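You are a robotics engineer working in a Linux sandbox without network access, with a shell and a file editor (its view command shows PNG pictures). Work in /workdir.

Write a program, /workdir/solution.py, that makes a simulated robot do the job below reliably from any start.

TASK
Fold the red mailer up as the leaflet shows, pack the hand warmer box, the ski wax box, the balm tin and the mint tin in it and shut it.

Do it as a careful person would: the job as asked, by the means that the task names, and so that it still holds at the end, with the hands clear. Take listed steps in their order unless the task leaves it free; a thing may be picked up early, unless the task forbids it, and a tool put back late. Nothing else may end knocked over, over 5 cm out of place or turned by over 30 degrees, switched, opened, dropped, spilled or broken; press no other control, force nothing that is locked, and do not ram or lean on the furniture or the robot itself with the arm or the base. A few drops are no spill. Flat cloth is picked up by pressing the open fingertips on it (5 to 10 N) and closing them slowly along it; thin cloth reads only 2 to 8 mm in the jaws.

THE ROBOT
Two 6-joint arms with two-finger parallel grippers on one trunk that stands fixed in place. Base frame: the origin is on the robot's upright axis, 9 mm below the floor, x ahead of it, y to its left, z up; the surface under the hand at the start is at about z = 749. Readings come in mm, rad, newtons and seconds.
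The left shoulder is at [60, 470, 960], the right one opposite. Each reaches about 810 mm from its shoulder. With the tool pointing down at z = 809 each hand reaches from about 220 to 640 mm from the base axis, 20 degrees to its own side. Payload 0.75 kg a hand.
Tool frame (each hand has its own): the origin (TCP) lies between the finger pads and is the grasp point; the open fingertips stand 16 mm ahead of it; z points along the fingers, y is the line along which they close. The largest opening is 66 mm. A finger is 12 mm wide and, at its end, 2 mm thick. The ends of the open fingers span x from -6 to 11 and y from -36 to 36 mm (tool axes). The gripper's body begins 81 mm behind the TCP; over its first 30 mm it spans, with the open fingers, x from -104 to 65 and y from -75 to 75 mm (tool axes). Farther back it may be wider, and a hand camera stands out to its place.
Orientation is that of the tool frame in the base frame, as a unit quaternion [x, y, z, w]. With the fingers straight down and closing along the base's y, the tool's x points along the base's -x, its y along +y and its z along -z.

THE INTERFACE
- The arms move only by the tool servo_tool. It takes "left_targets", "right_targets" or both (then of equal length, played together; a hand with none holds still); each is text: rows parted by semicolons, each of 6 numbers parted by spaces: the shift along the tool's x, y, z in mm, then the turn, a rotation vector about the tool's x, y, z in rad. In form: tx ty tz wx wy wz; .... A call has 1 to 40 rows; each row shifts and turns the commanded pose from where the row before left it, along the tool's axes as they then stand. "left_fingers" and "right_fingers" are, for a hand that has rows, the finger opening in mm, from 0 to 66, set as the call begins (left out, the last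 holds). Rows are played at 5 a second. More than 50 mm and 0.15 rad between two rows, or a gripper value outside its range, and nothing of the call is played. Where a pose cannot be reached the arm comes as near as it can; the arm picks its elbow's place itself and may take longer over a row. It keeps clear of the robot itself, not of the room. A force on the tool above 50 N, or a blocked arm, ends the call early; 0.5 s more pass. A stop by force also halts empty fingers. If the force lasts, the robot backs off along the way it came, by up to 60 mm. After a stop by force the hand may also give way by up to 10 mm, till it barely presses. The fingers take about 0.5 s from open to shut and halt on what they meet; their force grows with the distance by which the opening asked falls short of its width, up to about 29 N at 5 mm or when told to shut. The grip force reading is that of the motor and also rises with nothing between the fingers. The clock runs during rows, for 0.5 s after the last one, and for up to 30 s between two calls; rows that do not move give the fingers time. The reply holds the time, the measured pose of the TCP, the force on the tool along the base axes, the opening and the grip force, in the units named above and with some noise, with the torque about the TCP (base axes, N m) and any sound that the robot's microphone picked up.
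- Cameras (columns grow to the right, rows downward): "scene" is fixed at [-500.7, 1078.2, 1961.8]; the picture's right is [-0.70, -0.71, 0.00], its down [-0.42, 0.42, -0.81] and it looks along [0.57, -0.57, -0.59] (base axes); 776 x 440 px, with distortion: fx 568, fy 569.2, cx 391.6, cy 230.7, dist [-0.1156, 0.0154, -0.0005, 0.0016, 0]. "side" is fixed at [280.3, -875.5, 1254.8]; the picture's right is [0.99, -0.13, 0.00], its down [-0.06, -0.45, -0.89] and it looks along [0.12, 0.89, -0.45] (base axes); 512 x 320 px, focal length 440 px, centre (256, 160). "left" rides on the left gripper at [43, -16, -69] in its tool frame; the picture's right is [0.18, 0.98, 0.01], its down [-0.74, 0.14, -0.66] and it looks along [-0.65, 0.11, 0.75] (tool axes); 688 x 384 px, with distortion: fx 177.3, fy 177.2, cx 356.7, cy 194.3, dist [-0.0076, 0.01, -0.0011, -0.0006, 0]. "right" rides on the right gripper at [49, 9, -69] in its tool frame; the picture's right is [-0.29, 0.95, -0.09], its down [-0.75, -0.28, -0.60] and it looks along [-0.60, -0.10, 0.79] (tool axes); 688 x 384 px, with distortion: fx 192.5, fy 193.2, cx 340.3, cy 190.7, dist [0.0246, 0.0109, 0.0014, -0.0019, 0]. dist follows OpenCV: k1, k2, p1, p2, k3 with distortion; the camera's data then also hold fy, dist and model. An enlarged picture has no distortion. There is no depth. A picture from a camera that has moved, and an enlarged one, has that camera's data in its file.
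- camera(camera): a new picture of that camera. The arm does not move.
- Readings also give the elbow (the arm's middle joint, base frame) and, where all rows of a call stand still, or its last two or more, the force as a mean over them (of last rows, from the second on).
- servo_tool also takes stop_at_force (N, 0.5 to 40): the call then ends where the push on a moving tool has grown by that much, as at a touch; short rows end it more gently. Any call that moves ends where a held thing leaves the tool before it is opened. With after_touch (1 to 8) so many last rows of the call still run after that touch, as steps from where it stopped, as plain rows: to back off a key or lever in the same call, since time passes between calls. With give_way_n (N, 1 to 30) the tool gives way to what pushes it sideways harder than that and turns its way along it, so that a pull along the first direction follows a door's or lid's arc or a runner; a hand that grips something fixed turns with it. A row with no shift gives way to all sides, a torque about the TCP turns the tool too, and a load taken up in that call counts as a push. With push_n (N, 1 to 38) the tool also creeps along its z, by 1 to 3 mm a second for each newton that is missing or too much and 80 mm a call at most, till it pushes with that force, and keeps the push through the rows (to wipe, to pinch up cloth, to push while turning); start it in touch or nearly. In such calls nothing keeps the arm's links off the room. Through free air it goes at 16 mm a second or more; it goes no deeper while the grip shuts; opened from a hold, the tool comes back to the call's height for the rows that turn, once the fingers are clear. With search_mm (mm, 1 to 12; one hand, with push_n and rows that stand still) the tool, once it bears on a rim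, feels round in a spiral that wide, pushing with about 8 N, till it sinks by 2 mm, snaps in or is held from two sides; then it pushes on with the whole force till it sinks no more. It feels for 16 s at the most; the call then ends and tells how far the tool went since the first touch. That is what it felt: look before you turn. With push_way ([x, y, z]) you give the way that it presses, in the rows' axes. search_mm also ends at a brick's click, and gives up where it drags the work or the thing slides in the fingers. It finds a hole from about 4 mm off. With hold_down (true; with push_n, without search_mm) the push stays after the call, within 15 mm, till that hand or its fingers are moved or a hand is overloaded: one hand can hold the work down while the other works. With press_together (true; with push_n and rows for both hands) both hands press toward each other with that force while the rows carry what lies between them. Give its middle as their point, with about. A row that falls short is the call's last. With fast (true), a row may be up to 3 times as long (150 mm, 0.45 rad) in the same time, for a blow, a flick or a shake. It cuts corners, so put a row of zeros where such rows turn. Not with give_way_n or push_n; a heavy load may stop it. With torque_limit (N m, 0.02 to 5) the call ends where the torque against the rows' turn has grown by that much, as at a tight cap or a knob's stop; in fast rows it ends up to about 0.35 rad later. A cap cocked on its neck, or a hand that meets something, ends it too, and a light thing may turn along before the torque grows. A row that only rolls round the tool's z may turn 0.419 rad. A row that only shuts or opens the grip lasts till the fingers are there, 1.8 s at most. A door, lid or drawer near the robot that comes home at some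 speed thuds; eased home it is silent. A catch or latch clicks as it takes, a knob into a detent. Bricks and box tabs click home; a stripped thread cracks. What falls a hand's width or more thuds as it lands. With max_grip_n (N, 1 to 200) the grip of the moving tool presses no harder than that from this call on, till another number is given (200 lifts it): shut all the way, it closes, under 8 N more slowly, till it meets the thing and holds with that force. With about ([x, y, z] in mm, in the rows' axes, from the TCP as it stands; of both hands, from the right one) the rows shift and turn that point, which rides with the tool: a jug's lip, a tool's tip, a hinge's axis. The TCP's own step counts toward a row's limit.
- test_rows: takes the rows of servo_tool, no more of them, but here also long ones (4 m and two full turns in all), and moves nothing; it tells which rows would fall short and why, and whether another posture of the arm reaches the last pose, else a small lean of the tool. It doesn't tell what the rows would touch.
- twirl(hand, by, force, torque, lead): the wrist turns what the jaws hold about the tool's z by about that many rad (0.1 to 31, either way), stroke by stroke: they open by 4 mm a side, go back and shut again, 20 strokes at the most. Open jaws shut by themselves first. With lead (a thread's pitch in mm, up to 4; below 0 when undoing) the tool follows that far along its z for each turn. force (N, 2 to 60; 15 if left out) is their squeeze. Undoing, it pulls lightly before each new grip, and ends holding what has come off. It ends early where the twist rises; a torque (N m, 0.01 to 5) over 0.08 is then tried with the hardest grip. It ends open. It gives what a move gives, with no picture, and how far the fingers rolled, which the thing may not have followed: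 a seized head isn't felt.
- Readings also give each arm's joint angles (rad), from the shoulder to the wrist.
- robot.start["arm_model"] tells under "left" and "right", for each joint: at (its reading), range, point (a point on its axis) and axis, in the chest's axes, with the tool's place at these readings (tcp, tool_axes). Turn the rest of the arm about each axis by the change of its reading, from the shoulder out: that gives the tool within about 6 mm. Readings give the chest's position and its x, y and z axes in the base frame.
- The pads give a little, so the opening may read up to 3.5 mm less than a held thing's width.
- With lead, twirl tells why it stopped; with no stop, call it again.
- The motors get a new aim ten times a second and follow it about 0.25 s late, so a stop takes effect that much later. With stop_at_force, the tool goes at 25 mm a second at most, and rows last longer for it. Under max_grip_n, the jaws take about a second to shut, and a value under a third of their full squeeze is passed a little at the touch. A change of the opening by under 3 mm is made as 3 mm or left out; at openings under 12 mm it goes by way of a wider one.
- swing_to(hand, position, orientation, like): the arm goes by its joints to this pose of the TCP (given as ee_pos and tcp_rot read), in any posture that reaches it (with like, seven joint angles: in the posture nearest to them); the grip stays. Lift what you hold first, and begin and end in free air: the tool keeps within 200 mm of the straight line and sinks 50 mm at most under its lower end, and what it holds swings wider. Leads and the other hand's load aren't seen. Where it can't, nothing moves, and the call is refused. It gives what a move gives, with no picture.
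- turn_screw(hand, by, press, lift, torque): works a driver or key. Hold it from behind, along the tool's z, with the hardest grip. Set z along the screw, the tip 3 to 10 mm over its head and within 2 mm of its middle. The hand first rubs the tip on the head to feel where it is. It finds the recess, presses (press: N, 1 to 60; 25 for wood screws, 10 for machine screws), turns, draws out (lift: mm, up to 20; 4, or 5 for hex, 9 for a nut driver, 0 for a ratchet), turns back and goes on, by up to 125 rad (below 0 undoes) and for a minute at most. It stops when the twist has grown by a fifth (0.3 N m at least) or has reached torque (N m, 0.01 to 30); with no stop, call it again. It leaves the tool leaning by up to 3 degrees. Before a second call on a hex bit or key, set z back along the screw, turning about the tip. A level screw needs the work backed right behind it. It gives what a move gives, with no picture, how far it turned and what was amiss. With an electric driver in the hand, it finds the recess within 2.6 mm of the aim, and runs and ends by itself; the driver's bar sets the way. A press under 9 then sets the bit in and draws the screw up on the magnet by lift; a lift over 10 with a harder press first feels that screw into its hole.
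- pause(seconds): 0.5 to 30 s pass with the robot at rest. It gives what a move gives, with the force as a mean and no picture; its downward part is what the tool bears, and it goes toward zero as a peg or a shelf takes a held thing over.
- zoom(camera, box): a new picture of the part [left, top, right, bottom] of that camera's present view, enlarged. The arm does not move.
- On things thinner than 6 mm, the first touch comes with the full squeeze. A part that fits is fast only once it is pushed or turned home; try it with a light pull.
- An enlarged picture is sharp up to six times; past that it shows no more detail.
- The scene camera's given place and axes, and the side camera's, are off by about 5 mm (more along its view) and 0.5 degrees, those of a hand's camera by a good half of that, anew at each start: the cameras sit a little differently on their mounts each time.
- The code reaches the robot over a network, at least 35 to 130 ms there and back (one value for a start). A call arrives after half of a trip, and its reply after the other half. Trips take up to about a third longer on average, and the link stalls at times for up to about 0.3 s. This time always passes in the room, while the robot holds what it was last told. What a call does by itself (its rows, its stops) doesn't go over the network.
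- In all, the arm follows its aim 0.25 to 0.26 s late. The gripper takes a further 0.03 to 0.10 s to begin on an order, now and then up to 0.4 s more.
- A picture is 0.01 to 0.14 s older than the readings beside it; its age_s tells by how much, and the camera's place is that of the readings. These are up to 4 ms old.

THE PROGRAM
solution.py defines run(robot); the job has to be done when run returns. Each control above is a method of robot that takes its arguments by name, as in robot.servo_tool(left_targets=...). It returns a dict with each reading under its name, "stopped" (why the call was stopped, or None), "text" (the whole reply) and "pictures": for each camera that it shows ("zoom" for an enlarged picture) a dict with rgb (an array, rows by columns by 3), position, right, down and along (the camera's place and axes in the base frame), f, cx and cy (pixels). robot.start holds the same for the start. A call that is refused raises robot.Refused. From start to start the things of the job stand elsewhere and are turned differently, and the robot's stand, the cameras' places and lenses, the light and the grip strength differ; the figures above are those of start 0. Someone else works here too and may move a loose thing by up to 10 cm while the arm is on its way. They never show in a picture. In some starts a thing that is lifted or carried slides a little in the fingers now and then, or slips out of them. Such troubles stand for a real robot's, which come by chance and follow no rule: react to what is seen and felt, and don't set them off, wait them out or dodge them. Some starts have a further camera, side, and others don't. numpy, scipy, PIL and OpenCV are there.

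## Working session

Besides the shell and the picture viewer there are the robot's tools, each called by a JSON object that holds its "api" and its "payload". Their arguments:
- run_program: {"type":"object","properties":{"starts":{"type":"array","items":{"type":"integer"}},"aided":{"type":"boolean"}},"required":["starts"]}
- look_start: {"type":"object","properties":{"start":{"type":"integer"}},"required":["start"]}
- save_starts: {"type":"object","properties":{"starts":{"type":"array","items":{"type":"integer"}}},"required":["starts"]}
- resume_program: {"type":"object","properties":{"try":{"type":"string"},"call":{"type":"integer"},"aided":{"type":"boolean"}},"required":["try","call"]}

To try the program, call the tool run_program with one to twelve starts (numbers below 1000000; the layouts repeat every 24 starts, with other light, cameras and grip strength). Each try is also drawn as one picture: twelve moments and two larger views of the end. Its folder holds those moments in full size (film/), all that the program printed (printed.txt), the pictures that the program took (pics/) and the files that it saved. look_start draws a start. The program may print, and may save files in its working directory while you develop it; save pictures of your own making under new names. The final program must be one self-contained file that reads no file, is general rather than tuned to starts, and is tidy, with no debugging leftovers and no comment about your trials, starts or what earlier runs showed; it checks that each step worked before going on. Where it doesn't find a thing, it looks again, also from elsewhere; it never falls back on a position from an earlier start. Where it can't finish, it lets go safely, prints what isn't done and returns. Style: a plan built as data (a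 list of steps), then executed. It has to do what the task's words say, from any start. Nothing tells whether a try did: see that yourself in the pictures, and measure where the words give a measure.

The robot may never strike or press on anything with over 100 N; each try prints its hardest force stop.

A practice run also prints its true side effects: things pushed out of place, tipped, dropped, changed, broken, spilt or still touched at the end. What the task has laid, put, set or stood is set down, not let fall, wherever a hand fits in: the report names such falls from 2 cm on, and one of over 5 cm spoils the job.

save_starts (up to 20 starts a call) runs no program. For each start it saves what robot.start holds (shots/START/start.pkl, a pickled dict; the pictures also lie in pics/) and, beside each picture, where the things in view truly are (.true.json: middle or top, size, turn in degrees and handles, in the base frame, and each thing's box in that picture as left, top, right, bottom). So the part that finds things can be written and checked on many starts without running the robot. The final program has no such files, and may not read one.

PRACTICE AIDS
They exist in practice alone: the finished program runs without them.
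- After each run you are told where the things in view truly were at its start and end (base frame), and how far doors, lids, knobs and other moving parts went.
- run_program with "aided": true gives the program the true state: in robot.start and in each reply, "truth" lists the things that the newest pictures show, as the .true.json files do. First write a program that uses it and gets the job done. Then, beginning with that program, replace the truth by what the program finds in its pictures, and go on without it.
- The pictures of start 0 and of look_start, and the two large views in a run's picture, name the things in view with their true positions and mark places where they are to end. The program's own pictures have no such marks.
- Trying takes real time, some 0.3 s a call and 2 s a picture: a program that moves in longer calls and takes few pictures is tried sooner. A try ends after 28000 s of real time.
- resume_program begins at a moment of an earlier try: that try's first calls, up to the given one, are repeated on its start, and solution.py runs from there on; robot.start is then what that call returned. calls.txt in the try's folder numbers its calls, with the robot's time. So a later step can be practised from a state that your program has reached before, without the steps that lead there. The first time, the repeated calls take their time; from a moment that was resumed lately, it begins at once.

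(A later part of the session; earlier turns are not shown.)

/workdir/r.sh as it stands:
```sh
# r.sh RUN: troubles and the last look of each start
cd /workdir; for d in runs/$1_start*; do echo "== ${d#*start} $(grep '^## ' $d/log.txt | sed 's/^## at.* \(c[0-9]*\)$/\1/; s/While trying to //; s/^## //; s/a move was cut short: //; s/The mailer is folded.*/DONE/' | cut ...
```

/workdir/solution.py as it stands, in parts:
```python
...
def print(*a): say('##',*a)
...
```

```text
truly, parts that move: red mailer right outer wall turns from 90 (shut) to 0 (open) degrees: -0 at the start, -0.4 to 90.6 on the way, 89.5 at the end; red mailer right wall top turns from 90 (shut) to 0 (open) degrees: -0 at the start, -0 to 101.3 on the way, 91.2 at the end; red mailer right front ear turns from 90 (shut) to 0 (open) degrees: -0 at the start, -21.1 to 151.4 on the way, 89.4 at the end; red mailer right inner wall turns from 90 (shut) to 0 (open) degrees: -0 at the start, -0 to 108.7 on the way, 88.1 at the end; red mailer right back ear turns from 90 (shut) to 0 (open) degrees: 0 at the start, -1.4 to 135.4 on the way, 89.5 at the end; red mailer front wall turns from 90 (shut) to 0 (open) degrees: 0 at the start, -0.2 to 145 on the way, 89.1 at the end; red mailer back wall turns from 90 (shut) to 0 (open) degrees: -0 at the start, -0 to 136.4 on the way, 91.3 at the end; red mailer lid turns from 90 (shut) to 0 (open) degrees: -0 at the start, -1.5 to 91.4 on the way, 91.4 at the end

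start 129: the program ran to its end; ended at 1904 s after 1065 calls; force stops 0; side effects: none; picture: runs/105_start129/film.png
truly, at the start (base frame, mm): red mailer middle [499.0, -24.0, 733.0], turned 81.0 degrees; hand warmer box middle [447.0, -326.0, 740.0], turned 77.0 degrees; red mailer inside top [495.0, -23.0, 735.0], turned 81.0 degrees; ski wax box middle [258.0, 153.0, 740.0], turned 45.0 degrees; balm tin middle [313.0, -269.0, 741.0], turned -78.0 degrees; mint tin middle [420.0, 214.0, 740.0], turned 170.0 degrees; red mailer right lid wing middle [357.0, 103.0, 733.0], turned to 0.0 degrees (shut 90.0, open 0.0); red mailer right back ear middle [438.0, 100.0, 733.0], turned to 0.0 degrees (shut 90.0, open 0.0); red mailer lid middle [341.0, 1.0, 733.0], turned to -0.0 degrees (shut 90.0, open 0.0); red mailer tuck flap middle [267.0, 13.0, 733.0], turned to -0.0 degrees (shut 90.0, open 0.0); red mailer back wall middle [419.0, -11.0, 733.0], turned to -0.0 degrees (shut 90.0, open 0.0); red mailer right outer wall middle [518.0, 97.0, 733.0], turned to -0.0 degrees (shut 90.0, open 0.0); red mailer right wall top middle [523.0, 129.0, 733.0], turned to -0.0 degrees (shut 90.0, open 0.0); red mailer left lid wing middle [325.0, -100.0, 733.0], turned to 0.0 degrees (shut 90.0, open 0.0); red mailer right inner wall middle [528.0, 160.0, 733.0], turned to -0.0 degrees (shut 90.0, open 0.0); red mailer left back ear middle [403.0, -122.0, 733.0], turned to 0.0 degrees (shut 90.0, open 0.0)
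truly, at the end (base frame, mm): red mailer middle [448.0, -65.0, 733.0], turned -111.0 degrees; hand warmer box middle [466.0, -40.0, 743.0], turned -21.0 degrees; red mailer inside top [452.0, -66.0, 735.0], turned -111.0 degrees; ski wax box middle [444.0, -97.0, 743.0], turned 159.0 degrees; balm tin middle [462.0, -39.0, 761.0], turned -84.0 degrees; mint tin middle [442.0, -94.0, 760.0], turned 159.0 degrees; red mailer right wall top middle [415.0, -149.0, 791.0], turned to 91.2 degrees (shut 90.0, open 0.0); red mailer right outer wall middle [414.0, -152.0, 762.0], turned to 89.5 degrees (shut 90.0, open 0.0); red mailer right back ear middle [442.0, -159.0, 760.0], turned to 89.4 degrees (shut 90.0, open 0.0); red mailer right inner wall middle [417.0, -146.0, 763.0], turned to 88.1 degrees (shut 90.0, open 0.0); red mailer right lid wing middle [419.0, -142.0, 768.0], turned to 88.9 degrees (shut 90.0, open 0.0); red mailer right front ear middle [388.0, -138.0, 761.0], turned to 89.4 degrees (shut 90.0, open 0.0); leaflet middle [713.0, 360.0, 864.0], turned -69.0 degrees; red mailer lid middle [448.0, -65.0, 789.0], turned to 91.3 degrees (shut 90.0, open 0.0); red mailer back wall middle [495.0, -83.0, 762.0], turned to 91.3 degrees (shut 90.0, open 0.0); red mailer tuck flap middle [402.0, -47.0, 761.0], turned to 88.2 degrees (shut 90.0, open 0.0)
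truly, parts that move: red mailer right lid wing turns from 90 (shut) to 0 (open) degrees: 0 at the start, 0 to 110.2 on the way, 88.9 at the end; red mailer right back ear turns from 90 (shut) to 0 (open) degrees: 0 at the start, -1.1 to 132 on the way, 89.4 at the end; red mailer lid turns from 90 (shut) to 0 (open) degrees: -0 at the start, -1.5 to 91.4 on the way, 91.3 at the end; red mailer tuck flap turns from 90 (shut) to 0 (open) degrees: -0 at the start, -0 to 124.1 on the way, 88.2 at the end; red mailer back wall turns from 90 (shut) to 0 (open) degrees: -0 at the start, -0 to 136 on the way, 91.3 at the end; red mailer right outer wall turns from 90 (shut) to 0 (open) degrees: -0 at the start, -0.6 to 90.4 on the way, 89.5 at the end; red mailer right wall top turns from 90 (shut) to 0 (open) degrees: -0 at the start, -0.1 to 98.5 on the way, 91.2 at the end; red mailer left lid wing turns from 90 (shut) to 0 (open) degrees: 0 at the start, 0 to 110.7 on the way, 88.8 at the end

start 130: the program ran to its end; ended at 1624 s after 947 calls; force stops 0; side effects: none; picture: runs/105_start130/film.png
truly, at the start (base frame, mm): red mailer middle [364.0, -8.0, 745.0], turned -80.0 degrees; hand warmer box middle [419.0, 312.0, 752.0], turned -8.0 degrees; red mailer inside top [368.0, -7.0, 746.0], turned -80.0 degrees; ski wax box middle [263.0, -281.0, 752.0], turned -171.0 degrees; balm tin middle [536.0, -197.0, 752.0], turned 129.0 degrees; mint tin middle [465.0, 210.0, 752.0], turned 79.0 degrees; red mailer right inner wall middle [397.0, -191.0, 745.0], turned to -0.0 degrees (shut 90.0, open 0.0); red mailer right wall top middle [392.0, -160.0, 745.0], turned to -0.0 degrees (shut 90.0, open 0.0); red mailer right outer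 wall middle [386.0, -128.0, 745.0], turned to -0.0 degrees (shut 90.0, open 0.0); red mailer right front ear middle [306.0, -133.0, 745.0], turned to -0.0 degrees (shut 90.0, open 0.0); red mailer right back ear middle [462.0, -104.0, 745.0], turned to 0.0 degrees (shut 90.0, open 0.0); red mailer front wall middle [285.0, -22.0, 745.0], turned to 0.0 degrees (shut 90.0, open 0.0); red mailer right lid wing middle [539.0, -80.0, 745.0], turned to 0.0 degrees (shut 90.0, open 0.0); red mailer left front ear middle [265.0, 88.0, 745.0], turned to -0.0 degrees (shut 90.0, open 0.0); red mailer back wall middle [443.0, 7.0, 745.0], turned to -0.0 degrees (shut 90.0, open 0.0); red mailer left outer wall middle [341.0, 113.0, 745.0], turned to -0.0 degrees (shut 90.0, open 0.0)
truly, at the end (base frame, mm): red mailer middle [435.0, -44.0, 745.0], turned -111.0 degrees; hand warmer box middle [450.0, -19.0, 755.0], turned -21.0 degrees; red mailer inside top [439.0, -45.0, 746.0], turned -111.0 degrees; ski wax box middle [432.0, -77.0, 755.0], turned 157.0 degrees; balm tin middle [450.0, -20.0, 773.0], turned 37.0 degrees; mint tin middle [427.0, -76.0, 773.0], turned 159.0 degrees; red mailer right wall top middle [402.0, -128.0, 803.0], turned to 91.7 degrees (shut 90.0, open 0.0); red mailer right outer wall middle [401.0, -131.0, 774.0], turned to 89.5 degrees (shut 90.0, open 0.0); red mailer right back ear middle [428.0, -138.0, 772.0], turned to 89.5 degrees (shut 90.0, open 0.0); red mailer right inner wall middle [403.0, -124.0, 774.0], turned to 87.6 degrees (shut 90.0, open 0.0); red mailer right lid wing middle [406.0, -121.0, 779.0], turned to 88.9 degrees (shut 90.0, open 0.0); red mailer right front ear middle [375.0, -117.0, 773.0], turned to 89.4 degrees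 (shut 90.0, open 0.0); red mailer lid middle [435.0, -44.0, 800.0], turned to 91.4 degrees (shut 90.0, open 0.0); red mailer back wall middle [482.0, -62.0, 774.0], turned to 91.3 degrees (shut 90.0, open 0.0); red mailer left front ear middle [440.0, 51.0, 773.0], turned to 89.4 degrees (shut 90.0, open 0.0)
truly, parts that move: red mailer right inner wall turns from 90 (shut) to 0 (open) degrees: -0 at the start, -0 to 108.8 on the way, 87.6 at the end; red mailer right wall top turns from 90 (shut) to 0 (open) degrees: -0 at the start, -0 to 98.5 on the way, 91.7 at the end; red mailer right outer wall turns from 90 (shut) to 0 (open) degrees: -0 at the start, -0 to 90.4 on the way, 89.5 at the end; red mailer right front ear turns from 90 (shut) to 0 (open) degrees: -0 at the start, -22.8 to 146.2 on the way, 89.4 at the end; red mailer right back ear turns from 90 (shut) to 0 (open) degrees: 0 at the start, -1.4 to 133 on the way, 89.5 at the end; red mailer front wall turns from 90 (shut) to 0 (open) degrees: 0 at the start, 0 to 145.9 on the way, 89.1 at the end; red mailer right lid wing turns from 90 (shut) to 0 (open) degrees: 0 at the start, 0 to 111 on the way, 88.9 at the end; red mailer left front ear turns from 90 (shut) to 0 (open) degrees: -0 at the start, -21.1 to 148.8 on the way, 89.4 at the end

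start 131: the program ran to its end; ended at 1579 s after 887 calls; force stops 0; side effects: none; picture: runs/105_start131/film.png
truly, at the start (base frame, mm): red mailer middle [335.0, 147.0, 751.0], turned -79.0 degrees; hand warmer box middle [342.0, 409.0, 758.0], turned 14.0 degrees; red mailer inside top [339.0, 148.0, 753.0], turned -79.0 degrees; ski wax box middle [263.0, 518.0, 758.0], turned 47.0 degrees; balm tin middle [492.0, -212.0, 759.0], turned 122.0 degrees; mint tin middle [482.0, -98.0, 758.0], turned 121.0 degrees; red mailer right wall top middle [365.0, -5.0, 751.0], turned to -0.0 degrees (shut 90.0, open 0.0); red mailer right inner wall middle [371.0, -36.0, 751.0], turned to -0.0 degrees (shut 90.0, open 0.0); red mailer right outer wall middle [359.0, 27.0, 751.0], turned to -0.0 degrees (shut 90.0, open 0.0); red mailer right front ear middle [279.0, 21.0, 751.0], turned to -0.0 degrees (shut 90.0, open 0.0); red mailer right back ear middle [434.0, 52.0, 751.0], turned to 0.0 degrees (shut 90.0, open 0.0); red mailer front wall middle [256.0, 131.0, 751.0], turned to 0.0 degrees (shut 90.0, open 0.0); red mailer right lid wing middle [512.0, 77.0, 751.0], turned to 0.0 degrees (shut 90.0, open 0.0); red mailer back wall middle [414.0, 163.0, 751.0], turned to -0.0 degrees (shut 90.0, open 0.0); red mailer lid middle [491.0, 178.0, 751.0], turned to -0.0 degrees (shut 90.0, open 0.0); red mailer left inner wall middle [298.0, 330.0, 751.0], turned to -0.0 degrees (shut 90.0, open 0.0)
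truly, at the end (base frame, mm): red mailer middle [465.0, -69.0, 751.0], turned -111.0 degrees; hand warmer box middle [479.0, -43.0, 761.0], turned -21.0 degrees; red mailer inside top [469.0, -70.0, 753.0], turned -111.0 degrees; ski wax box middle [457.0, -103.0, 761.0], turned 157.0 degrees; balm tin middle [479.0, -45.0, 779.0], turned -140.0 degrees; mint tin middle [457.0, -100.0, 778.0], turned 160.0 degrees; red mailer right wall top middle [433.0, -153.0, 809.0], turned to 90.4 degrees (shut 90.0, open 0.0); red mailer right outer wall middle [432.0, -156.0, 780.0], turned to 89.5 degrees (shut 90.0, open 0.0); red mailer right front ear middle [406.0, -142.0, 779.0], turned to 89.4 degrees (shut 90.0, open 0.0); red mailer right inner wall middle [434.0, -149.0, 781.0], turned to 88.9 degrees (shut 90.0, open 0.0); red mailer right back ear middle [460.0, -163.0, 778.0], turned to 89.4 degrees (shut 90.0, open 0.0); red mailer right lid wing middle [437.0, -146.0, 786.0], turned to 88.9 degrees (shut 90.0, open 0.0); leaflet middle [693.0, 529.0, 882.0], turned -100.0 degrees; red mailer lid middle [465.0, -69.0, 807.0], turned to 91.4 degrees (shut 90.0, open 0.0); red mailer front wall middle [416.0, -50.0, 780.0], turned to 89.1 degrees (shut 90.0, open 0.0); red mailer tuck flap middle [419.0, -51.0, 779.0], turned to 88.2 degrees (shut 90.0, open 0.0)
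truly, parts that move: red mailer right wall top turns from 90 (shut) to 0 (open) degrees: -0 at the start, -0 to 99.2 on the way, 90.4 at the end; red mailer right inner wall turns from 90 (shut) to 0 (open) degrees: -0 at the start, -0 to 108.5 on the way, 88.9 at the end; red mailer right outer wall turns from 90 (shut) to 0 (open) degrees: -0 at the start, -0 to 90.4 on the way, 89.5 at the end; red mailer right front ear turns from 90 (shut) to 0 (open) degrees: -0 at the start, -17.8 to 147 on the way, 89.4 at the end; red mailer right back ear turns from 90 (shut) to 0 (open) degrees: 0 at the start, -2.4 to 132.8 on the way, 89.4 at the end; red mailer front wall turns from 90 (shut) to 0 (open) degrees: 0 at the start, 0 to 144.5 on the way, 89.1 at the end; red mailer right lid wing turns from 90 (shut) to 0 (open) degrees: 0 at the start, 0 to 110.5 on the way, 88.9 at the end; red mailer back wall turns from 90 (shut) to 0 (open) degrees: -0 at the start, -0 to 136 on the way, 91.3 at the end
```

```bash
cd /workdir && ls && cat mk.sh && ./r.sh 105 | head -100
```

```text
__pycache__
exp
f2.sh
f24.sh
final_v1.py
final_v2.py
l.sh
last
mk.sh
pics
r.sh
runs
shots
solution.py
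src
src_old
src_v1
src_v10
src_v2
src_v3
src_v4
src_v5
src_v6
src_v7
src_v8
src_v9
start0
t.sh
tools
v.sh
w.sh
x.sh
y.sh
#!/bin/bash
cd /workdir; for f in src/*.py "$@"; do cat $f; printf '\n\n'; done > solution.py; python3 -m py_compile solution.py
== 120 fold the front wall up: out of reach.;c233;fold the front wall up: out of reach.;c252;DONE; | shut c915 t1680 v137:2 cpu1 (458 -57 -112) d0,-2,1 lid=78/91 tuck=93/88 w+=87 t-=90/95 w-=85
== 121 DONE; | shut c879 t1531 v130:2 cpu1 (443 -59 -111) d1,0,0 lid=92 tuck=90 w+=88 t-=90/95 i-=90/84 w-=92/89
== 122 DONE; | shut c951 t1695 v140:2 cpu1 (443 -62 -111) d2,0,0 lid=92 tuck=90 w+=88 w-=86
== 123 DONE; | shut c943 t1730 v139:2 cpu1 (466 -67 -108) d-1,2,0 lid=92 tuck=90 w+=86 w-=90
== 124 clear the middle of the table: the hand warmer box has been moved.;c160;DONE; | shut c978 t1737 v146:2 cpu1 (442 -49 -112) d1,0,-1 lid=92 tuck=90 w+=90 t-=90/95 w-=92/88
== 125 DONE; | shut c928 t1685 v136:2 cpu1 (452 -72 -114) d0,1,0 lid=92 tuck=90 w+=86 t-=90/95 w-=87
== 126 DONE; | shut c884 t1573 v132:2 cpu1 (461 -69 -112) d2,0,-1 lid=92 tuck=90 w+=87 w-=93
== 127 DONE; | shut c907 t1637 v131:2 cpu1 (456 -54 -108) d-2,1,0 lid=92 tuck=90 w+=88 t-=90/95 w-=92
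== 128 DONE; | shut c1009 t1785 v145:2 cpu1 (463 -73 -111) d-1,1,0 lid=92 tuck=90 w+=85/89 t-=90/95 w-=87
== 129 clear the middle of the table: stopped in row 9 (left hand): the held thing left the tool.;c156;DONE; | shut c1064 t1900 v161:2 cpu1 (441 -62 -111) d0,1,0 lid=92 tuck=90 w+=83/89 t-=90/95 w-=86
== 130 clear the middle of the table: the balm tin has been moved.;c169;DONE; | shut c945 t1618 v141:2 cpu1 (444 -47 -112) d1,1,-1 lid=92 tuck=90 w+=90 w-=92/89
== 131 pack the balm tin: stopped in row 5 (right hand): the held thing left the tool.;c711;DONE; | shut c885 t1573 v137:2 cpu1 (460 -71 -111) d2,-2,0 lid=92 tuck=90 w+=85/89 t-=90/95 w-=92
```

```bash
cd /workdir && diff -r src src_v10 && echo same; ./mk.sh && wc solution.py && awk 'length>120' solution.py | head; python -c "import solution; print('ok')"; grep -n -i -E "debug|truth|pickle|open\(|savez|imwrite|start [0-9]|trial" solution.py | head -20
```

```text
same
  2151  13448 109387 solution.py
ok
2002:    def reopen(self):
2036:            return self.reopen()
```

```bash
cd /workdir && cp solution.py final_v3.py
```

```text
(no output)
```

{"api": "run_program", "payload": {"starts": [144,145,146,147,148,149,150,151,152,153,154,155], "aided": false}}

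```text
start 144: the program ran to its end; ended at 1608 s after 913 calls; force stops 0; side effects: none; picture: runs/106_start144/film.png
truly, at the start (base frame, mm): red mailer middle [394.0, -85.0, 750.0], turned -41.0 degrees; hand warmer box middle [404.0, -317.0, 758.0], turned 100.0 degrees; red mailer inside top [396.0, -82.0, 752.0], turned -41.0 degrees; ski wax box middle [573.0, -285.0, 757.0], turned 146.0 degrees; balm tin middle [561.0, 237.0, 758.0], turned -177.0 degrees; mint tin middle [317.0, 140.0, 757.0], turned 33.0 degrees; red mailer right front ear middle [426.0, -219.0, 750.0], turned to -0.0 degrees (shut 90.0, open 0.0); red mailer right wall top middle [510.0, -187.0, 750.0], turned to -0.0 degrees (shut 90.0, open 0.0); red mailer right outer wall middle [486.0, -166.0, 750.0], turned to -0.0 degrees (shut 90.0, open 0.0); red mailer right inner wall middle [534.0, -208.0, 750.0], turned to -0.0 degrees (shut 90.0, open 0.0); red mailer left inner wall middle [253.0, 37.0, 750.0], turned to -0.0 degrees (shut 90.0, open 0.0); red mailer front wall middle [341.0, -146.0, 750.0], turned to 0.0 degrees (shut 90.0, open 0.0); red mailer left wall top middle [277.0, 17.0, 750.0], turned to -0.0 degrees (shut 90.0, open 0.0); red mailer left outer wall middle [301.0, -5.0, 750.0], turned to -0.0 degrees (shut 90.0, open 0.0); red mailer left back ear middle [361.0, 48.0, 750.0], turned to 0.0 degrees (shut 90.0, open 0.0); red mailer left front ear middle [257.0, -71.0, 750.0], turned to -0.0 degrees (shut 90.0, open 0.0)
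truly, at the end (base frame, mm): red mailer middle [455.0, -71.0, 750.0], turned -110.0 degrees; hand warmer box middle [471.0, -46.0, 761.0], turned 160.0 degrees; red mailer inside top [459.0, -73.0, 752.0], turned -110.0 degrees; ski wax box middle [455.0, -107.0, 760.0], turned -20.0 degrees; balm tin middle [469.0, -48.0, 780.0], turned 81.0 degrees; mint tin middle [449.0, -105.0, 777.0], turned -20.0 degrees; red mailer right wall top middle [424.0, -156.0, 808.0], turned to 92.7 degrees (shut 90.0, open 0.0); red mailer right outer wall middle [423.0, -159.0, 780.0], turned to 89.5 degrees (shut 90.0, open 0.0); red mailer right front ear middle [397.0, -146.0, 778.0], turned to 89.4 degrees (shut 90.0, open 0.0); red mailer right inner wall middle [426.0, -152.0, 780.0], turned to 86.6 degrees (shut 90.0, open 0.0); red mailer right back ear middle [451.0, -166.0, 777.0], turned to 89.5 degrees (shut 90.0, open 0.0); red mailer right lid wing middle [428.0, -149.0, 785.0], turned to 88.9 degrees (shut 90.0, open 0.0); red mailer lid middle [455.0, -71.0, 806.0], turned to 91.3 degrees (shut 90.0, open 0.0); red mailer front wall middle [406.0, -53.0, 779.0], turned to 89.1 degrees (shut 90.0, open 0.0); red mailer tuck flap middle [409.0, -54.0, 778.0], turned to 88.2 degrees (shut 90.0, open 0.0); red mailer back wall middle [503.0, -89.0, 780.0], turned to 91.3 degrees (shut 90.0, open 0.0)
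truly, parts that move: red mailer right front ear turns from 90 (shut) to 0 (open) degrees: -0 at the start, -23.8 to 145.9 on the way, 89.4 at the end; red mailer right wall top turns from 90 (shut) to 0 (open) degrees: -0 at the start, -0 to 100.9 on the way, 92.7 at the end; red mailer right outer wall turns from 90 (shut) to 0 (open) degrees: -0 at the start, -0.5 to 90.4 on the way, 89.5 at the end; red mailer right inner wall turns from 90 (shut) to 0 (open) degrees: -0 at the start, -0 to 110.1 on the way, 86.6 at the end; red mailer left inner wall turns from 90 (shut) to 0 (open) degrees: -0 at the start, -0 to 110.1 on the way, 84.6 at the end; red mailer front wall turns from 90 (shut) to 0 (open) degrees: 0 at the start, 0 to 146.2 on the way, 89.1 at the end; red mailer left wall top turns from 90 (shut) to 0 (open) degrees: -0 at the start, -0 to 101.1 on the way, 94.7 at the end; red mailer left outer wall turns from 90 (shut) to 0 (open) degrees: -0 at the start, -0 to 90.4 on the way, 89.5 at the end
The mailer is folded, packed and shut.

start 145: the program ran to its end; ended at 1603 s after 872 calls; force stops 0; side effects: none; picture: runs/106_start145/film.png
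truly, at the start (base frame, mm): red mailer middle [377.0, 11.0, 737.0], turned -33.0 degrees; hand warmer box middle [325.0, -325.0, 743.0], turned 150.0 degrees; red mailer inside top [380.0, 15.0, 738.0], turned -33.0 degrees; ski wax box middle [301.0, -211.0, 745.0], turned -179.0 degrees; balm tin middle [607.0, 218.0, 745.0], turned 56.0 degrees; mint tin middle [453.0, 403.0, 744.0], turned 85.0 degrees; red mailer left lid wing middle [378.0, 201.0, 737.0], turned to 0.0 degrees (shut 90.0, open 0.0); red mailer left back ear middle [326.0, 139.0, 737.0], turned to 0.0 degrees (shut 90.0, open 0.0); red mailer lid middle [464.0, 145.0, 737.0], turned to -0.0 degrees (shut 90.0, open 0.0); red mailer back wall middle [421.0, 79.0, 737.0], turned to -0.0 degrees (shut 90.0, open 0.0); red mailer tuck flap middle [505.0, 208.0, 737.0], turned to -0.0 degrees (shut 90.0, open 0.0); red mailer left outer wall middle [275.0, 78.0, 737.0], turned to -0.0 degrees (shut 90.0, open 0.0); red mailer left wall top middle [247.0, 96.0, 737.0], turned to -0.0 degrees (shut 90.0, open 0.0); red mailer left inner wall middle [221.0, 113.0, 737.0], turned to -0.0 degrees (shut 90.0, open 0.0); red mailer front wall middle [334.0, -56.0, 737.0], turned to 0.0 degrees (shut 90.0, open 0.0); red mailer right front ear middle [429.0, -116.0, 737.0], turned to -0.0 degrees (shut 90.0, open 0.0)
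truly, at the end (base frame, mm): red mailer middle [447.0, -47.0, 737.0], turned -110.0 degrees; hand warmer box middle [465.0, -20.0, 746.0], turned -19.0 degrees; red mailer inside top [451.0, -48.0, 738.0], turned -110.0 degrees; ski wax box middle [448.0, -83.0, 748.0], turned -20.0 degrees; balm tin middle [463.0, -21.0, 764.0], turned -17.0 degrees; mint tin middle [442.0, -81.0, 766.0], turned -20.0 degrees; red mailer right wall top middle [416.0, -131.0, 795.0], turned to 93.6 degrees (shut 90.0, open 0.0); red mailer right outer wall middle [415.0, -135.0, 766.0], turned to 89.5 degrees (shut 90.0, open 0.0); red mailer right back ear middle [443.0, -141.0, 764.0], turned to 89.5 degrees (shut 90.0, open 0.0); red mailer right inner wall middle [417.0, -128.0, 766.0], turned to 85.7 degrees (shut 90.0, open 0.0); red mailer right lid wing middle [420.0, -124.0, 772.0], turned to 88.9 degrees (shut 90.0, open 0.0); red mailer right front ear middle [388.0, -121.0, 765.0], turned to 89.4 degrees (shut 90.0, open 0.0); red mailer lid middle [448.0, -47.0, 793.0], turned to 91.3 degrees (shut 90.0, open 0.0); red mailer back wall middle [495.0, -65.0, 766.0], turned to 91.3 degrees (shut 90.0, open 0.0); red mailer tuck flap middle [402.0, -30.0, 765.0], turned to 88.2 degrees (shut 90.0, open 0.0); red mailer front wall middle [399.0, -29.0, 766.0], turned to 89.1 degrees (shut 90.0, open 0.0)
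truly, parts that move: red mailer left lid wing turns from 90 (shut) to 0 (open) degrees: 0 at the start, 0 to 110.5 on the way, 88.2 at the end; red mailer left back ear turns from 90 (shut) to 0 (open) degrees: 0 at the start, -0.3 to 131.9 on the way, 89.5 at the end; red mailer lid turns from 90 (shut) to 0 (open) degrees: -0 at the start, -0.3 to 91.4 on the way, 91.3 at the end; red mailer back wall turns from 90 (shut) to 0 (open) degrees: -0 at the start, -0 to 135.9 on the way, 91.3 at the end; red mailer tuck flap turns from 90 (shut) to 0 (open) degrees: -0 at the start, -0.4 to 122.7 on the way, 88.2 at the end; red mailer left outer wall turns from 90 (shut) to 0 (open) degrees: -0 at the start, -0 to 90.4 on the way, 89.6 at the end; red mailer left wall top turns from 90 (shut) to 0 (open) degrees: -0 at the start, -0 to 99.5 on the way, 94.8 at the end; red mailer left inner wall turns from 90 (shut) to 0 (open) degrees: -0 at the start, -0 to 110.5 on the way, 85.1 at the end
The mailer is folded, packed and shut.

start 146: the program ran to its end; ended at 1726 s after 952 calls; force stops 0; side effects: none; picture: runs/106_start146/film.png
truly, at the start (base frame, mm): red mailer middle [336.0, 29.0, 738.0], turned -96.0 degrees; hand warmer box middle [338.0, -277.0, 745.0], turned -47.0 degrees; red mailer inside top [340.0, 29.0, 739.0], turned -96.0 degrees; ski wax box middle [502.0, 321.0, 745.0], turned -63.0 degrees; balm tin middle [509.0, -220.0, 745.0], turned 18.0 degrees; mint tin middle [393.0, 279.0, 745.0], turned -179.0 degrees; red mailer right back ear middle [404.0, -91.0, 738.0], turned to 0.0 degrees (shut 90.0, open 0.0); red mailer right wall top middle [321.0, -125.0, 738.0], turned to -0.0 degrees (shut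 90.0, open 0.0); red mailer right outer wall middle [324.0, -93.0, 738.0], turned to -0.0 degrees (shut 90.0, open 0.0); red mailer right inner wall middle [318.0, -156.0, 738.0], turned to -0.0 degrees (shut 90.0, open 0.0); red mailer right lid wing middle [485.0, -89.0, 738.0], turned to 0.0 degrees (shut 90.0, open 0.0); red mailer back wall middle [417.0, 21.0, 738.0], turned to -0.0 degrees (shut 90.0, open 0.0); red mailer right front ear middle [247.0, -75.0, 738.0], turned to -0.0 degrees (shut 90.0, open 0.0); red mailer lid middle [495.0, 13.0, 738.0], turned to -0.0 degrees (shut 90.0, open 0.0); red mailer left outer wall middle [348.0, 151.0, 738.0], turned to -0.0 degrees (shut 90.0, open 0.0); red mailer tuck flap middle [570.0, 6.0, 738.0], turned to -0.0 degrees (shut 90.0, open 0.0)
truly, at the end (base frame, mm): red mailer middle [448.0, -57.0, 738.0], turned -110.0 degrees; hand warmer box middle [468.0, -33.0, 748.0], turned 160.0 degrees; red mailer inside top [452.0, -59.0, 739.0], turned -110.0 degrees; ski wax box middle [445.0, -90.0, 748.0], turned -21.0 degrees; balm tin middle [465.0, -32.0, 765.0], turned -161.0 degrees; mint tin middle [441.0, -90.0, 766.0], turned 160.0 degrees; red mailer right wall top middle [417.0, -142.0, 796.0], turned to 90.4 degrees (shut 90.0, open 0.0); red mailer right outer wall middle [416.0, -145.0, 767.0], turned to 89.5 degrees (shut 90.0, open 0.0); red mailer right back ear middle [443.0, -152.0, 765.0], turned to 89.4 degrees (shut 90.0, open 0.0); red mailer right front ear middle [389.0, -132.0, 766.0], turned to 89.4 degrees (shut 90.0, open 0.0); red mailer right inner wall middle [418.0, -138.0, 767.0], turned to 88.9 degrees (shut 90.0, open 0.0); red mailer right lid wing middle [420.0, -135.0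, 772.0], turned to 88.9 degrees (shut 90.0, open 0.0); red mailer lid middle [448.0, -57.0, 793.0], turned to 91.3 degrees (shut 90.0, open 0.0); leaflet middle [727.0, 443.0, 869.0], turned -88.0 degrees; red mailer back wall middle [496.0, -75.0, 767.0], turned to 91.3 degrees (shut 90.0, open 0.0); red mailer front wall middle [399.0, -39.0, 766.0], turned to 89.1 degrees (shut 90.0, open 0.0)
truly, parts that move: red mailer right back ear turns from 90 (shut) to 0 (open) degrees: 0 at the start, -0.4 to 131.7 on the way, 89.4 at the end; red mailer right wall top turns from 90 (shut) to 0 (open) degrees: -0 at the start, -0 to 98.7 on the way, 90.4 at the end; red mailer right outer wall turns from 90 (shut) to 0 (open) degrees: -0 at the start, -0 to 90.4 on the way, 89.5 at the end; red mailer right inner wall turns from 90 (shut) to 0 (open) degrees: -0 at the start, -0 to 110.1 on the way, 88.9 at the end; red mailer right lid wing turns from 90 (shut) to 0 (open) degrees: 0 at the start, 0 to 111 on the way, 88.9 at the end; red mailer back wall turns from 90 (shut) to 0 (open) degrees: -0 at the start, -0 to 136 on the way, 91.3 at the end; red mailer right front ear turns from 90 (shut) to 0 (open) degrees: -0 at the start, -20.8 to 149.2 on the way, 89.4 at the end; red mailer lid turns from 90 (shut) to 0 (open) degrees: -0 at the start, -1 to 91.4 on the way, 91.3 at the end
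The mailer is folded, packed and shut.

start 147: the program ran to its end; ended at 1760 s after 974 calls; force stops 0; side effects: none; picture: runs/106_start147/film.png
truly, at the start (base frame, mm): red mailer middle [483.0, 46.0, 751.0], turned 85.0 degrees; hand warmer box middle [420.0, -251.0, 758.0], turned 152.0 degrees; red mailer inside top [479.0, 47.0, 753.0], turned 85.0 degrees; ski wax box middle [417.0, 305.0, 758.0], turned 141.0 degrees; balm tin middle [361.0, 265.0, 759.0], turned -19.0 degrees; mint tin middle [317.0, -225.0, 758.0], turned -15.0 degrees; red mailer left lid wing middle [314.0, -41.0, 751.0], turned to 0.0 degrees (shut 90.0, open 0.0); red mailer left back ear middle [394.0, -58.0, 751.0], turned to 0.0 degrees (shut 90.0, open 0.0); red mailer right lid wing middle [334.0, 164.0, 751.0], turned to 0.0 degrees (shut 90.0, open 0.0); red mailer right back ear middle [415.0, 166.0, 751.0], turned to 0.0 degrees (shut 90.0, open 0.0); red mailer left wall top middle [468.0, -108.0, 751.0], turned to -0.0 degrees (shut 90.0, open 0.0); red mailer left outer wall middle [472.0, -76.0, 751.0], turned to -0.0 degrees (shut 90.0, open 0.0); red mailer left inner wall middle [466.0, -139.0, 751.0], turned to -0.0 degrees (shut 90.0, open 0.0); red mailer lid middle [324.0, 61.0, 751.0], turned to -0.0 degrees (shut 90.0, open 0.0); red mailer back wall middle [403.0, 54.0, 751.0], turned to -0.0 degrees (shut 90.0, open 0.0); red mailer right wall top middle [498.0, 200.0, 751.0], turned to -0.0 degrees (shut 90.0, open 0.0)
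truly, at the end (base frame, mm): red mailer middle [454.0, -52.0, 751.0], turned -111.0 degrees; hand warmer box middle [472.0, -28.0, 761.0], turned -21.0 degrees; red mailer inside top [458.0, -53.0, 753.0], turned -111.0 degrees; ski wax box middle [449.0, -84.0, 761.0], turned 158.0 degrees; balm tin middle [469.0, -24.0, 780.0], turned -77.0 degrees; mint tin middle [445.0, -82.0, 778.0], turned 158.0 degrees; red mailer right wall top middle [421.0, -136.0, 809.0], turned to 91.0 degrees (shut 90.0, open 0.0); red mailer right outer wall middle [420.0, -139.0, 781.0], turned to 89.5 degrees (shut 90.0, open 0.0); red mailer right back ear middle [448.0, -146.0, 778.0], turned to 89.4 degrees (shut 90.0, open 0.0); red mailer right front ear middle [394.0, -125.0, 779.0], turned to 89.4 degrees (shut 90.0, open 0.0); red mailer right inner wall middle [423.0, -132.0, 781.0], turned to 88.3 degrees (shut 90.0, open 0.0); red mailer right lid wing middle [425.0, -129.0, 786.0], turned to 88.9 degrees (shut 90.0, open 0.0); red mailer lid middle [454.0, -52.0, 807.0], turned to 91.3 degrees (shut 90.0, open 0.0); red mailer back wall middle [501.0, -70.0, 780.0], turned to 91.3 degrees (shut 90.0, open 0.0)
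truly, parts that move: red mailer left lid wing turns from 90 (shut) to 0 (open) degrees: 0 at the start, 0 to 111.2 on the way, 88.9 at the end; red mailer left back ear turns from 90 (shut) to 0 (open) degrees: 0 at the start, -1.4 to 134.5 on the way, 89.5 at the end; red mailer right lid wing turns from 90 (shut) to 0 (open) degrees: 0 at the start, 0 to 111.1 on the way, 88.9 at the end; red mailer right back ear turns from 90 (shut) to 0 (open) degrees: 0 at the start, -1 to 131.7 on the way, 89.4 at the end; red mailer left wall top turns from 90 (shut) to 0 (open) degrees: -0 at the start, -0 to 101.8 on the way, 93.2 at the end; red mailer left outer wall turns from 90 (shut) to 0 (open) degrees: -0 at the start, -0 to 90.5 on the way, 89.5 at the end; red mailer left inner wall turns from 90 (shut) to 0 (open) degrees: -0 at the start, -0 to 111.3 on the way, 86.1 at the end; red mailer lid turns from 90 (shut) to 0 (open) degrees: -0 at the start, -0.5 to 91.4 on the way, 91.3 at the end
While trying to pack the mint tin: the mint tin has been moved.
The mailer is folded, packed and shut.

start 148: the program ran to its end; ended at 2069 s after 1168 calls; force stops 0; side effects: none; picture: runs/106_start148/film.png
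truly, at the start (base frame, mm): red mailer middle [387.0, 106.0, 747.0], turned 119.0 degrees; hand warmer box middle [634.0, -131.0, 755.0], turned -110.0 degrees; red mailer inside top [384.0, 104.0, 749.0], turned 119.0 degrees; ski wax box middle [343.0, 356.0, 755.0], turned 176.0 degrees; balm tin middle [284.0, -449.0, 755.0], turned 132.0 degrees; mint tin middle [498.0, 334.0, 754.0], turned -134.0 degrees; red mailer left lid wing middle [298.0, -62.0, 747.0], turned to 0.0 degrees (shut 90.0, open 0.0); red mailer left back ear middle [373.0, -30.0, 747.0], turned to 0.0 degrees (shut 90.0, open 0.0); red mailer right outer wall middle [327.0, 213.0, 747.0], turned to -0.0 degrees (shut 90.0, open 0.0); red mailer right wall top middle [311.0, 241.0, 747.0], turned to -0.0 degrees (shut 90.0, open 0.0); red mailer right front ear middle [401.0, 243.0, 747.0], turned to -0.0 degrees (shut 90.0, open 0.0); red mailer right inner wall middle [296.0, 269.0, 747.0], turned to 0.0 degrees (shut 90.0, open 0.0); red mailer left wall top middle [463.0, -29.0, 747.0], turned to -0.0 degrees (shut 90.0, open 0.0); red mailer left outer wall middle [447.0, 0.0, 747.0], turned to -0.0 degrees (shut 90.0, open 0.0); red mailer left inner wall middle [478.0, -56.0, 747.0], turned to -0.0 degrees (shut 90.0, open 0.0); red mailer right back ear middle [263.0, 166.0, 747.0], turned to 0.0 degrees (shut 90.0, open 0.0)
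truly, at the end (base frame, mm): red mailer middle [440.0, -48.0, 747.0], turned -110.0 degrees; hand warmer box middle [459.0, -24.0, 758.0], turned -21.0 degrees; red mailer inside top [444.0, -50.0, 749.0], turned -110.0 degrees; ski wax box middle [435.0, -81.0, 758.0], turned 160.0 degrees; balm tin middle [455.0, -22.0, 776.0], turned -156.0 degrees; mint tin middle [432.0, -80.0, 775.0], turned -20.0 degrees; red mailer right wall top middle [409.0, -133.0, 806.0], turned to 90.2 degrees (shut 90.0, open 0.0); red mailer right outer wall middle [408.0, -136.0, 777.0], turned to 89.5 degrees (shut 90.0, open 0.0); red mailer right back ear middle [436.0, -143.0, 775.0], turned to 89.5 degrees (shut 90.0, open 0.0); red mailer right inner wall middle [410.0, -129.0, 777.0], turned to 89.1 degrees (shut 90.0, open 0.0); red mailer right lid wing middle [413.0, -126.0, 782.0], turned to 88.9 degrees (shut 90.0, open 0.0); red mailer right front ear middle [381.0, -122.0, 775.0], turned to 89.4 degrees (shut 90.0, open 0.0); red mailer lid middle [441.0, -48.0, 803.0], turned to 91.3 degrees (shut 90.0, open 0.0); red mailer back wall middle [488.0, -66.0, 777.0], turned to 91.3 degrees (shut 90.0, open 0.0); red mailer tuck flap middle [395.0, -31.0, 775.0], turned to 88.2 degrees (shut 90.0, open 0.0); red mailer front wall middle [392.0, -30.0, 776.0], turned to 89.1 degrees (shut 90.0, open 0.0)
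truly, parts that move: red mailer left lid wing turns from 90 (shut) to 0 (open) degrees: 0 at the start, 0 to 110.8 on the way, 87.9 at the end; red mailer left back ear turns from 90 (shut) to 0 (open) degrees: 0 at the start, -1.4 to 133 on the way, 89.5 at the end; red mailer right outer wall turns from 90 (shut) to 0 (open) degrees: -0 at the start, -4.5 to 90.6 on the way, 89.5 at the end; red mailer right wall top turns from 90 (shut) to 0 (open) degrees: -0 at the start, -0.1 to 99.7 on the way, 90.2 at the end; red mailer right front ear turns from 90 (shut) to 0 (open) degrees: -0 at the start, -22 to 146.1 on the way, 89.4 at the end; red mailer right inner wall turns from 90 (shut) to 0 (open) degrees: 0 at the start, 0 to 111.9 on the way, 89.1 at the end; red mailer left wall top turns from 90 (shut) to 0 (open) degrees: -0 at the start, -0 to 99.5 on the way, 94.9 at the end; red mailer left outer wall turns from 90 (shut) to 0 (open) degrees: -0 at the start, -9 to 90.4 on the way, 89.6 at the end
While trying to pack the hand warmer box: a move was cut short: stopped in row 7 (right hand): the held thing left the tool.
While trying to pack the balm tin: the balm tin has not got to its place.
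The mailer is folded, packed and shut.

start 149: the program ran to its end; ended at 1669 s after 933 calls; force stops 0; side effects: none; picture: runs/106_start149/film.png
truly, at the start (base frame, mm): red mailer middle [324.0, 19.0, 746.0], turned -79.0 degrees; hand warmer box middle [589.0, -208.0, 752.0], turned -122.0 degrees; red mailer inside top [328.0, 20.0, 747.0], turned -79.0 degrees; ski wax box middle [378.0, 308.0, 753.0], turned -149.0 degrees; balm tin middle [228.0, 253.0, 753.0], turned 87.0 degrees; mint tin middle [310.0, -273.0, 752.0], turned 116.0 degrees; red mailer left wall top middle [295.0, 171.0, 746.0], turned to -0.0 degrees (shut 90.0, open 0.0); red mailer left outer wall middle [301.0, 140.0, 746.0], turned to -0.0 degrees (shut 90.0, open 0.0); red mailer left inner wall middle [289.0, 202.0, 746.0], turned to -0.0 degrees (shut 90.0, open 0.0); red mailer left back ear middle [381.0, 144.0, 746.0], turned to 0.0 degrees (shut 90.0, open 0.0); red mailer left front ear middle [225.0, 115.0, 746.0], turned to -0.0 degrees (shut 90.0, open 0.0); red mailer left lid wing middle [462.0, 150.0, 746.0], turned to 0.0 degrees (shut 90.0, open 0.0); red mailer back wall middle [403.0, 34.0, 746.0], turned to -0.0 degrees (shut 90.0, open 0.0); red mailer right front ear middle [267.0, -106.0, 746.0], turned to -0.0 degrees (shut 90.0, open 0.0); red mailer front wall middle [245.0, 4.0, 746.0], turned to 0.0 degrees (shut 90.0, open 0.0); red mailer right outer wall middle [347.0, -101.0, 746.0], turned to -0.0 degrees (shut 90.0, open 0.0)
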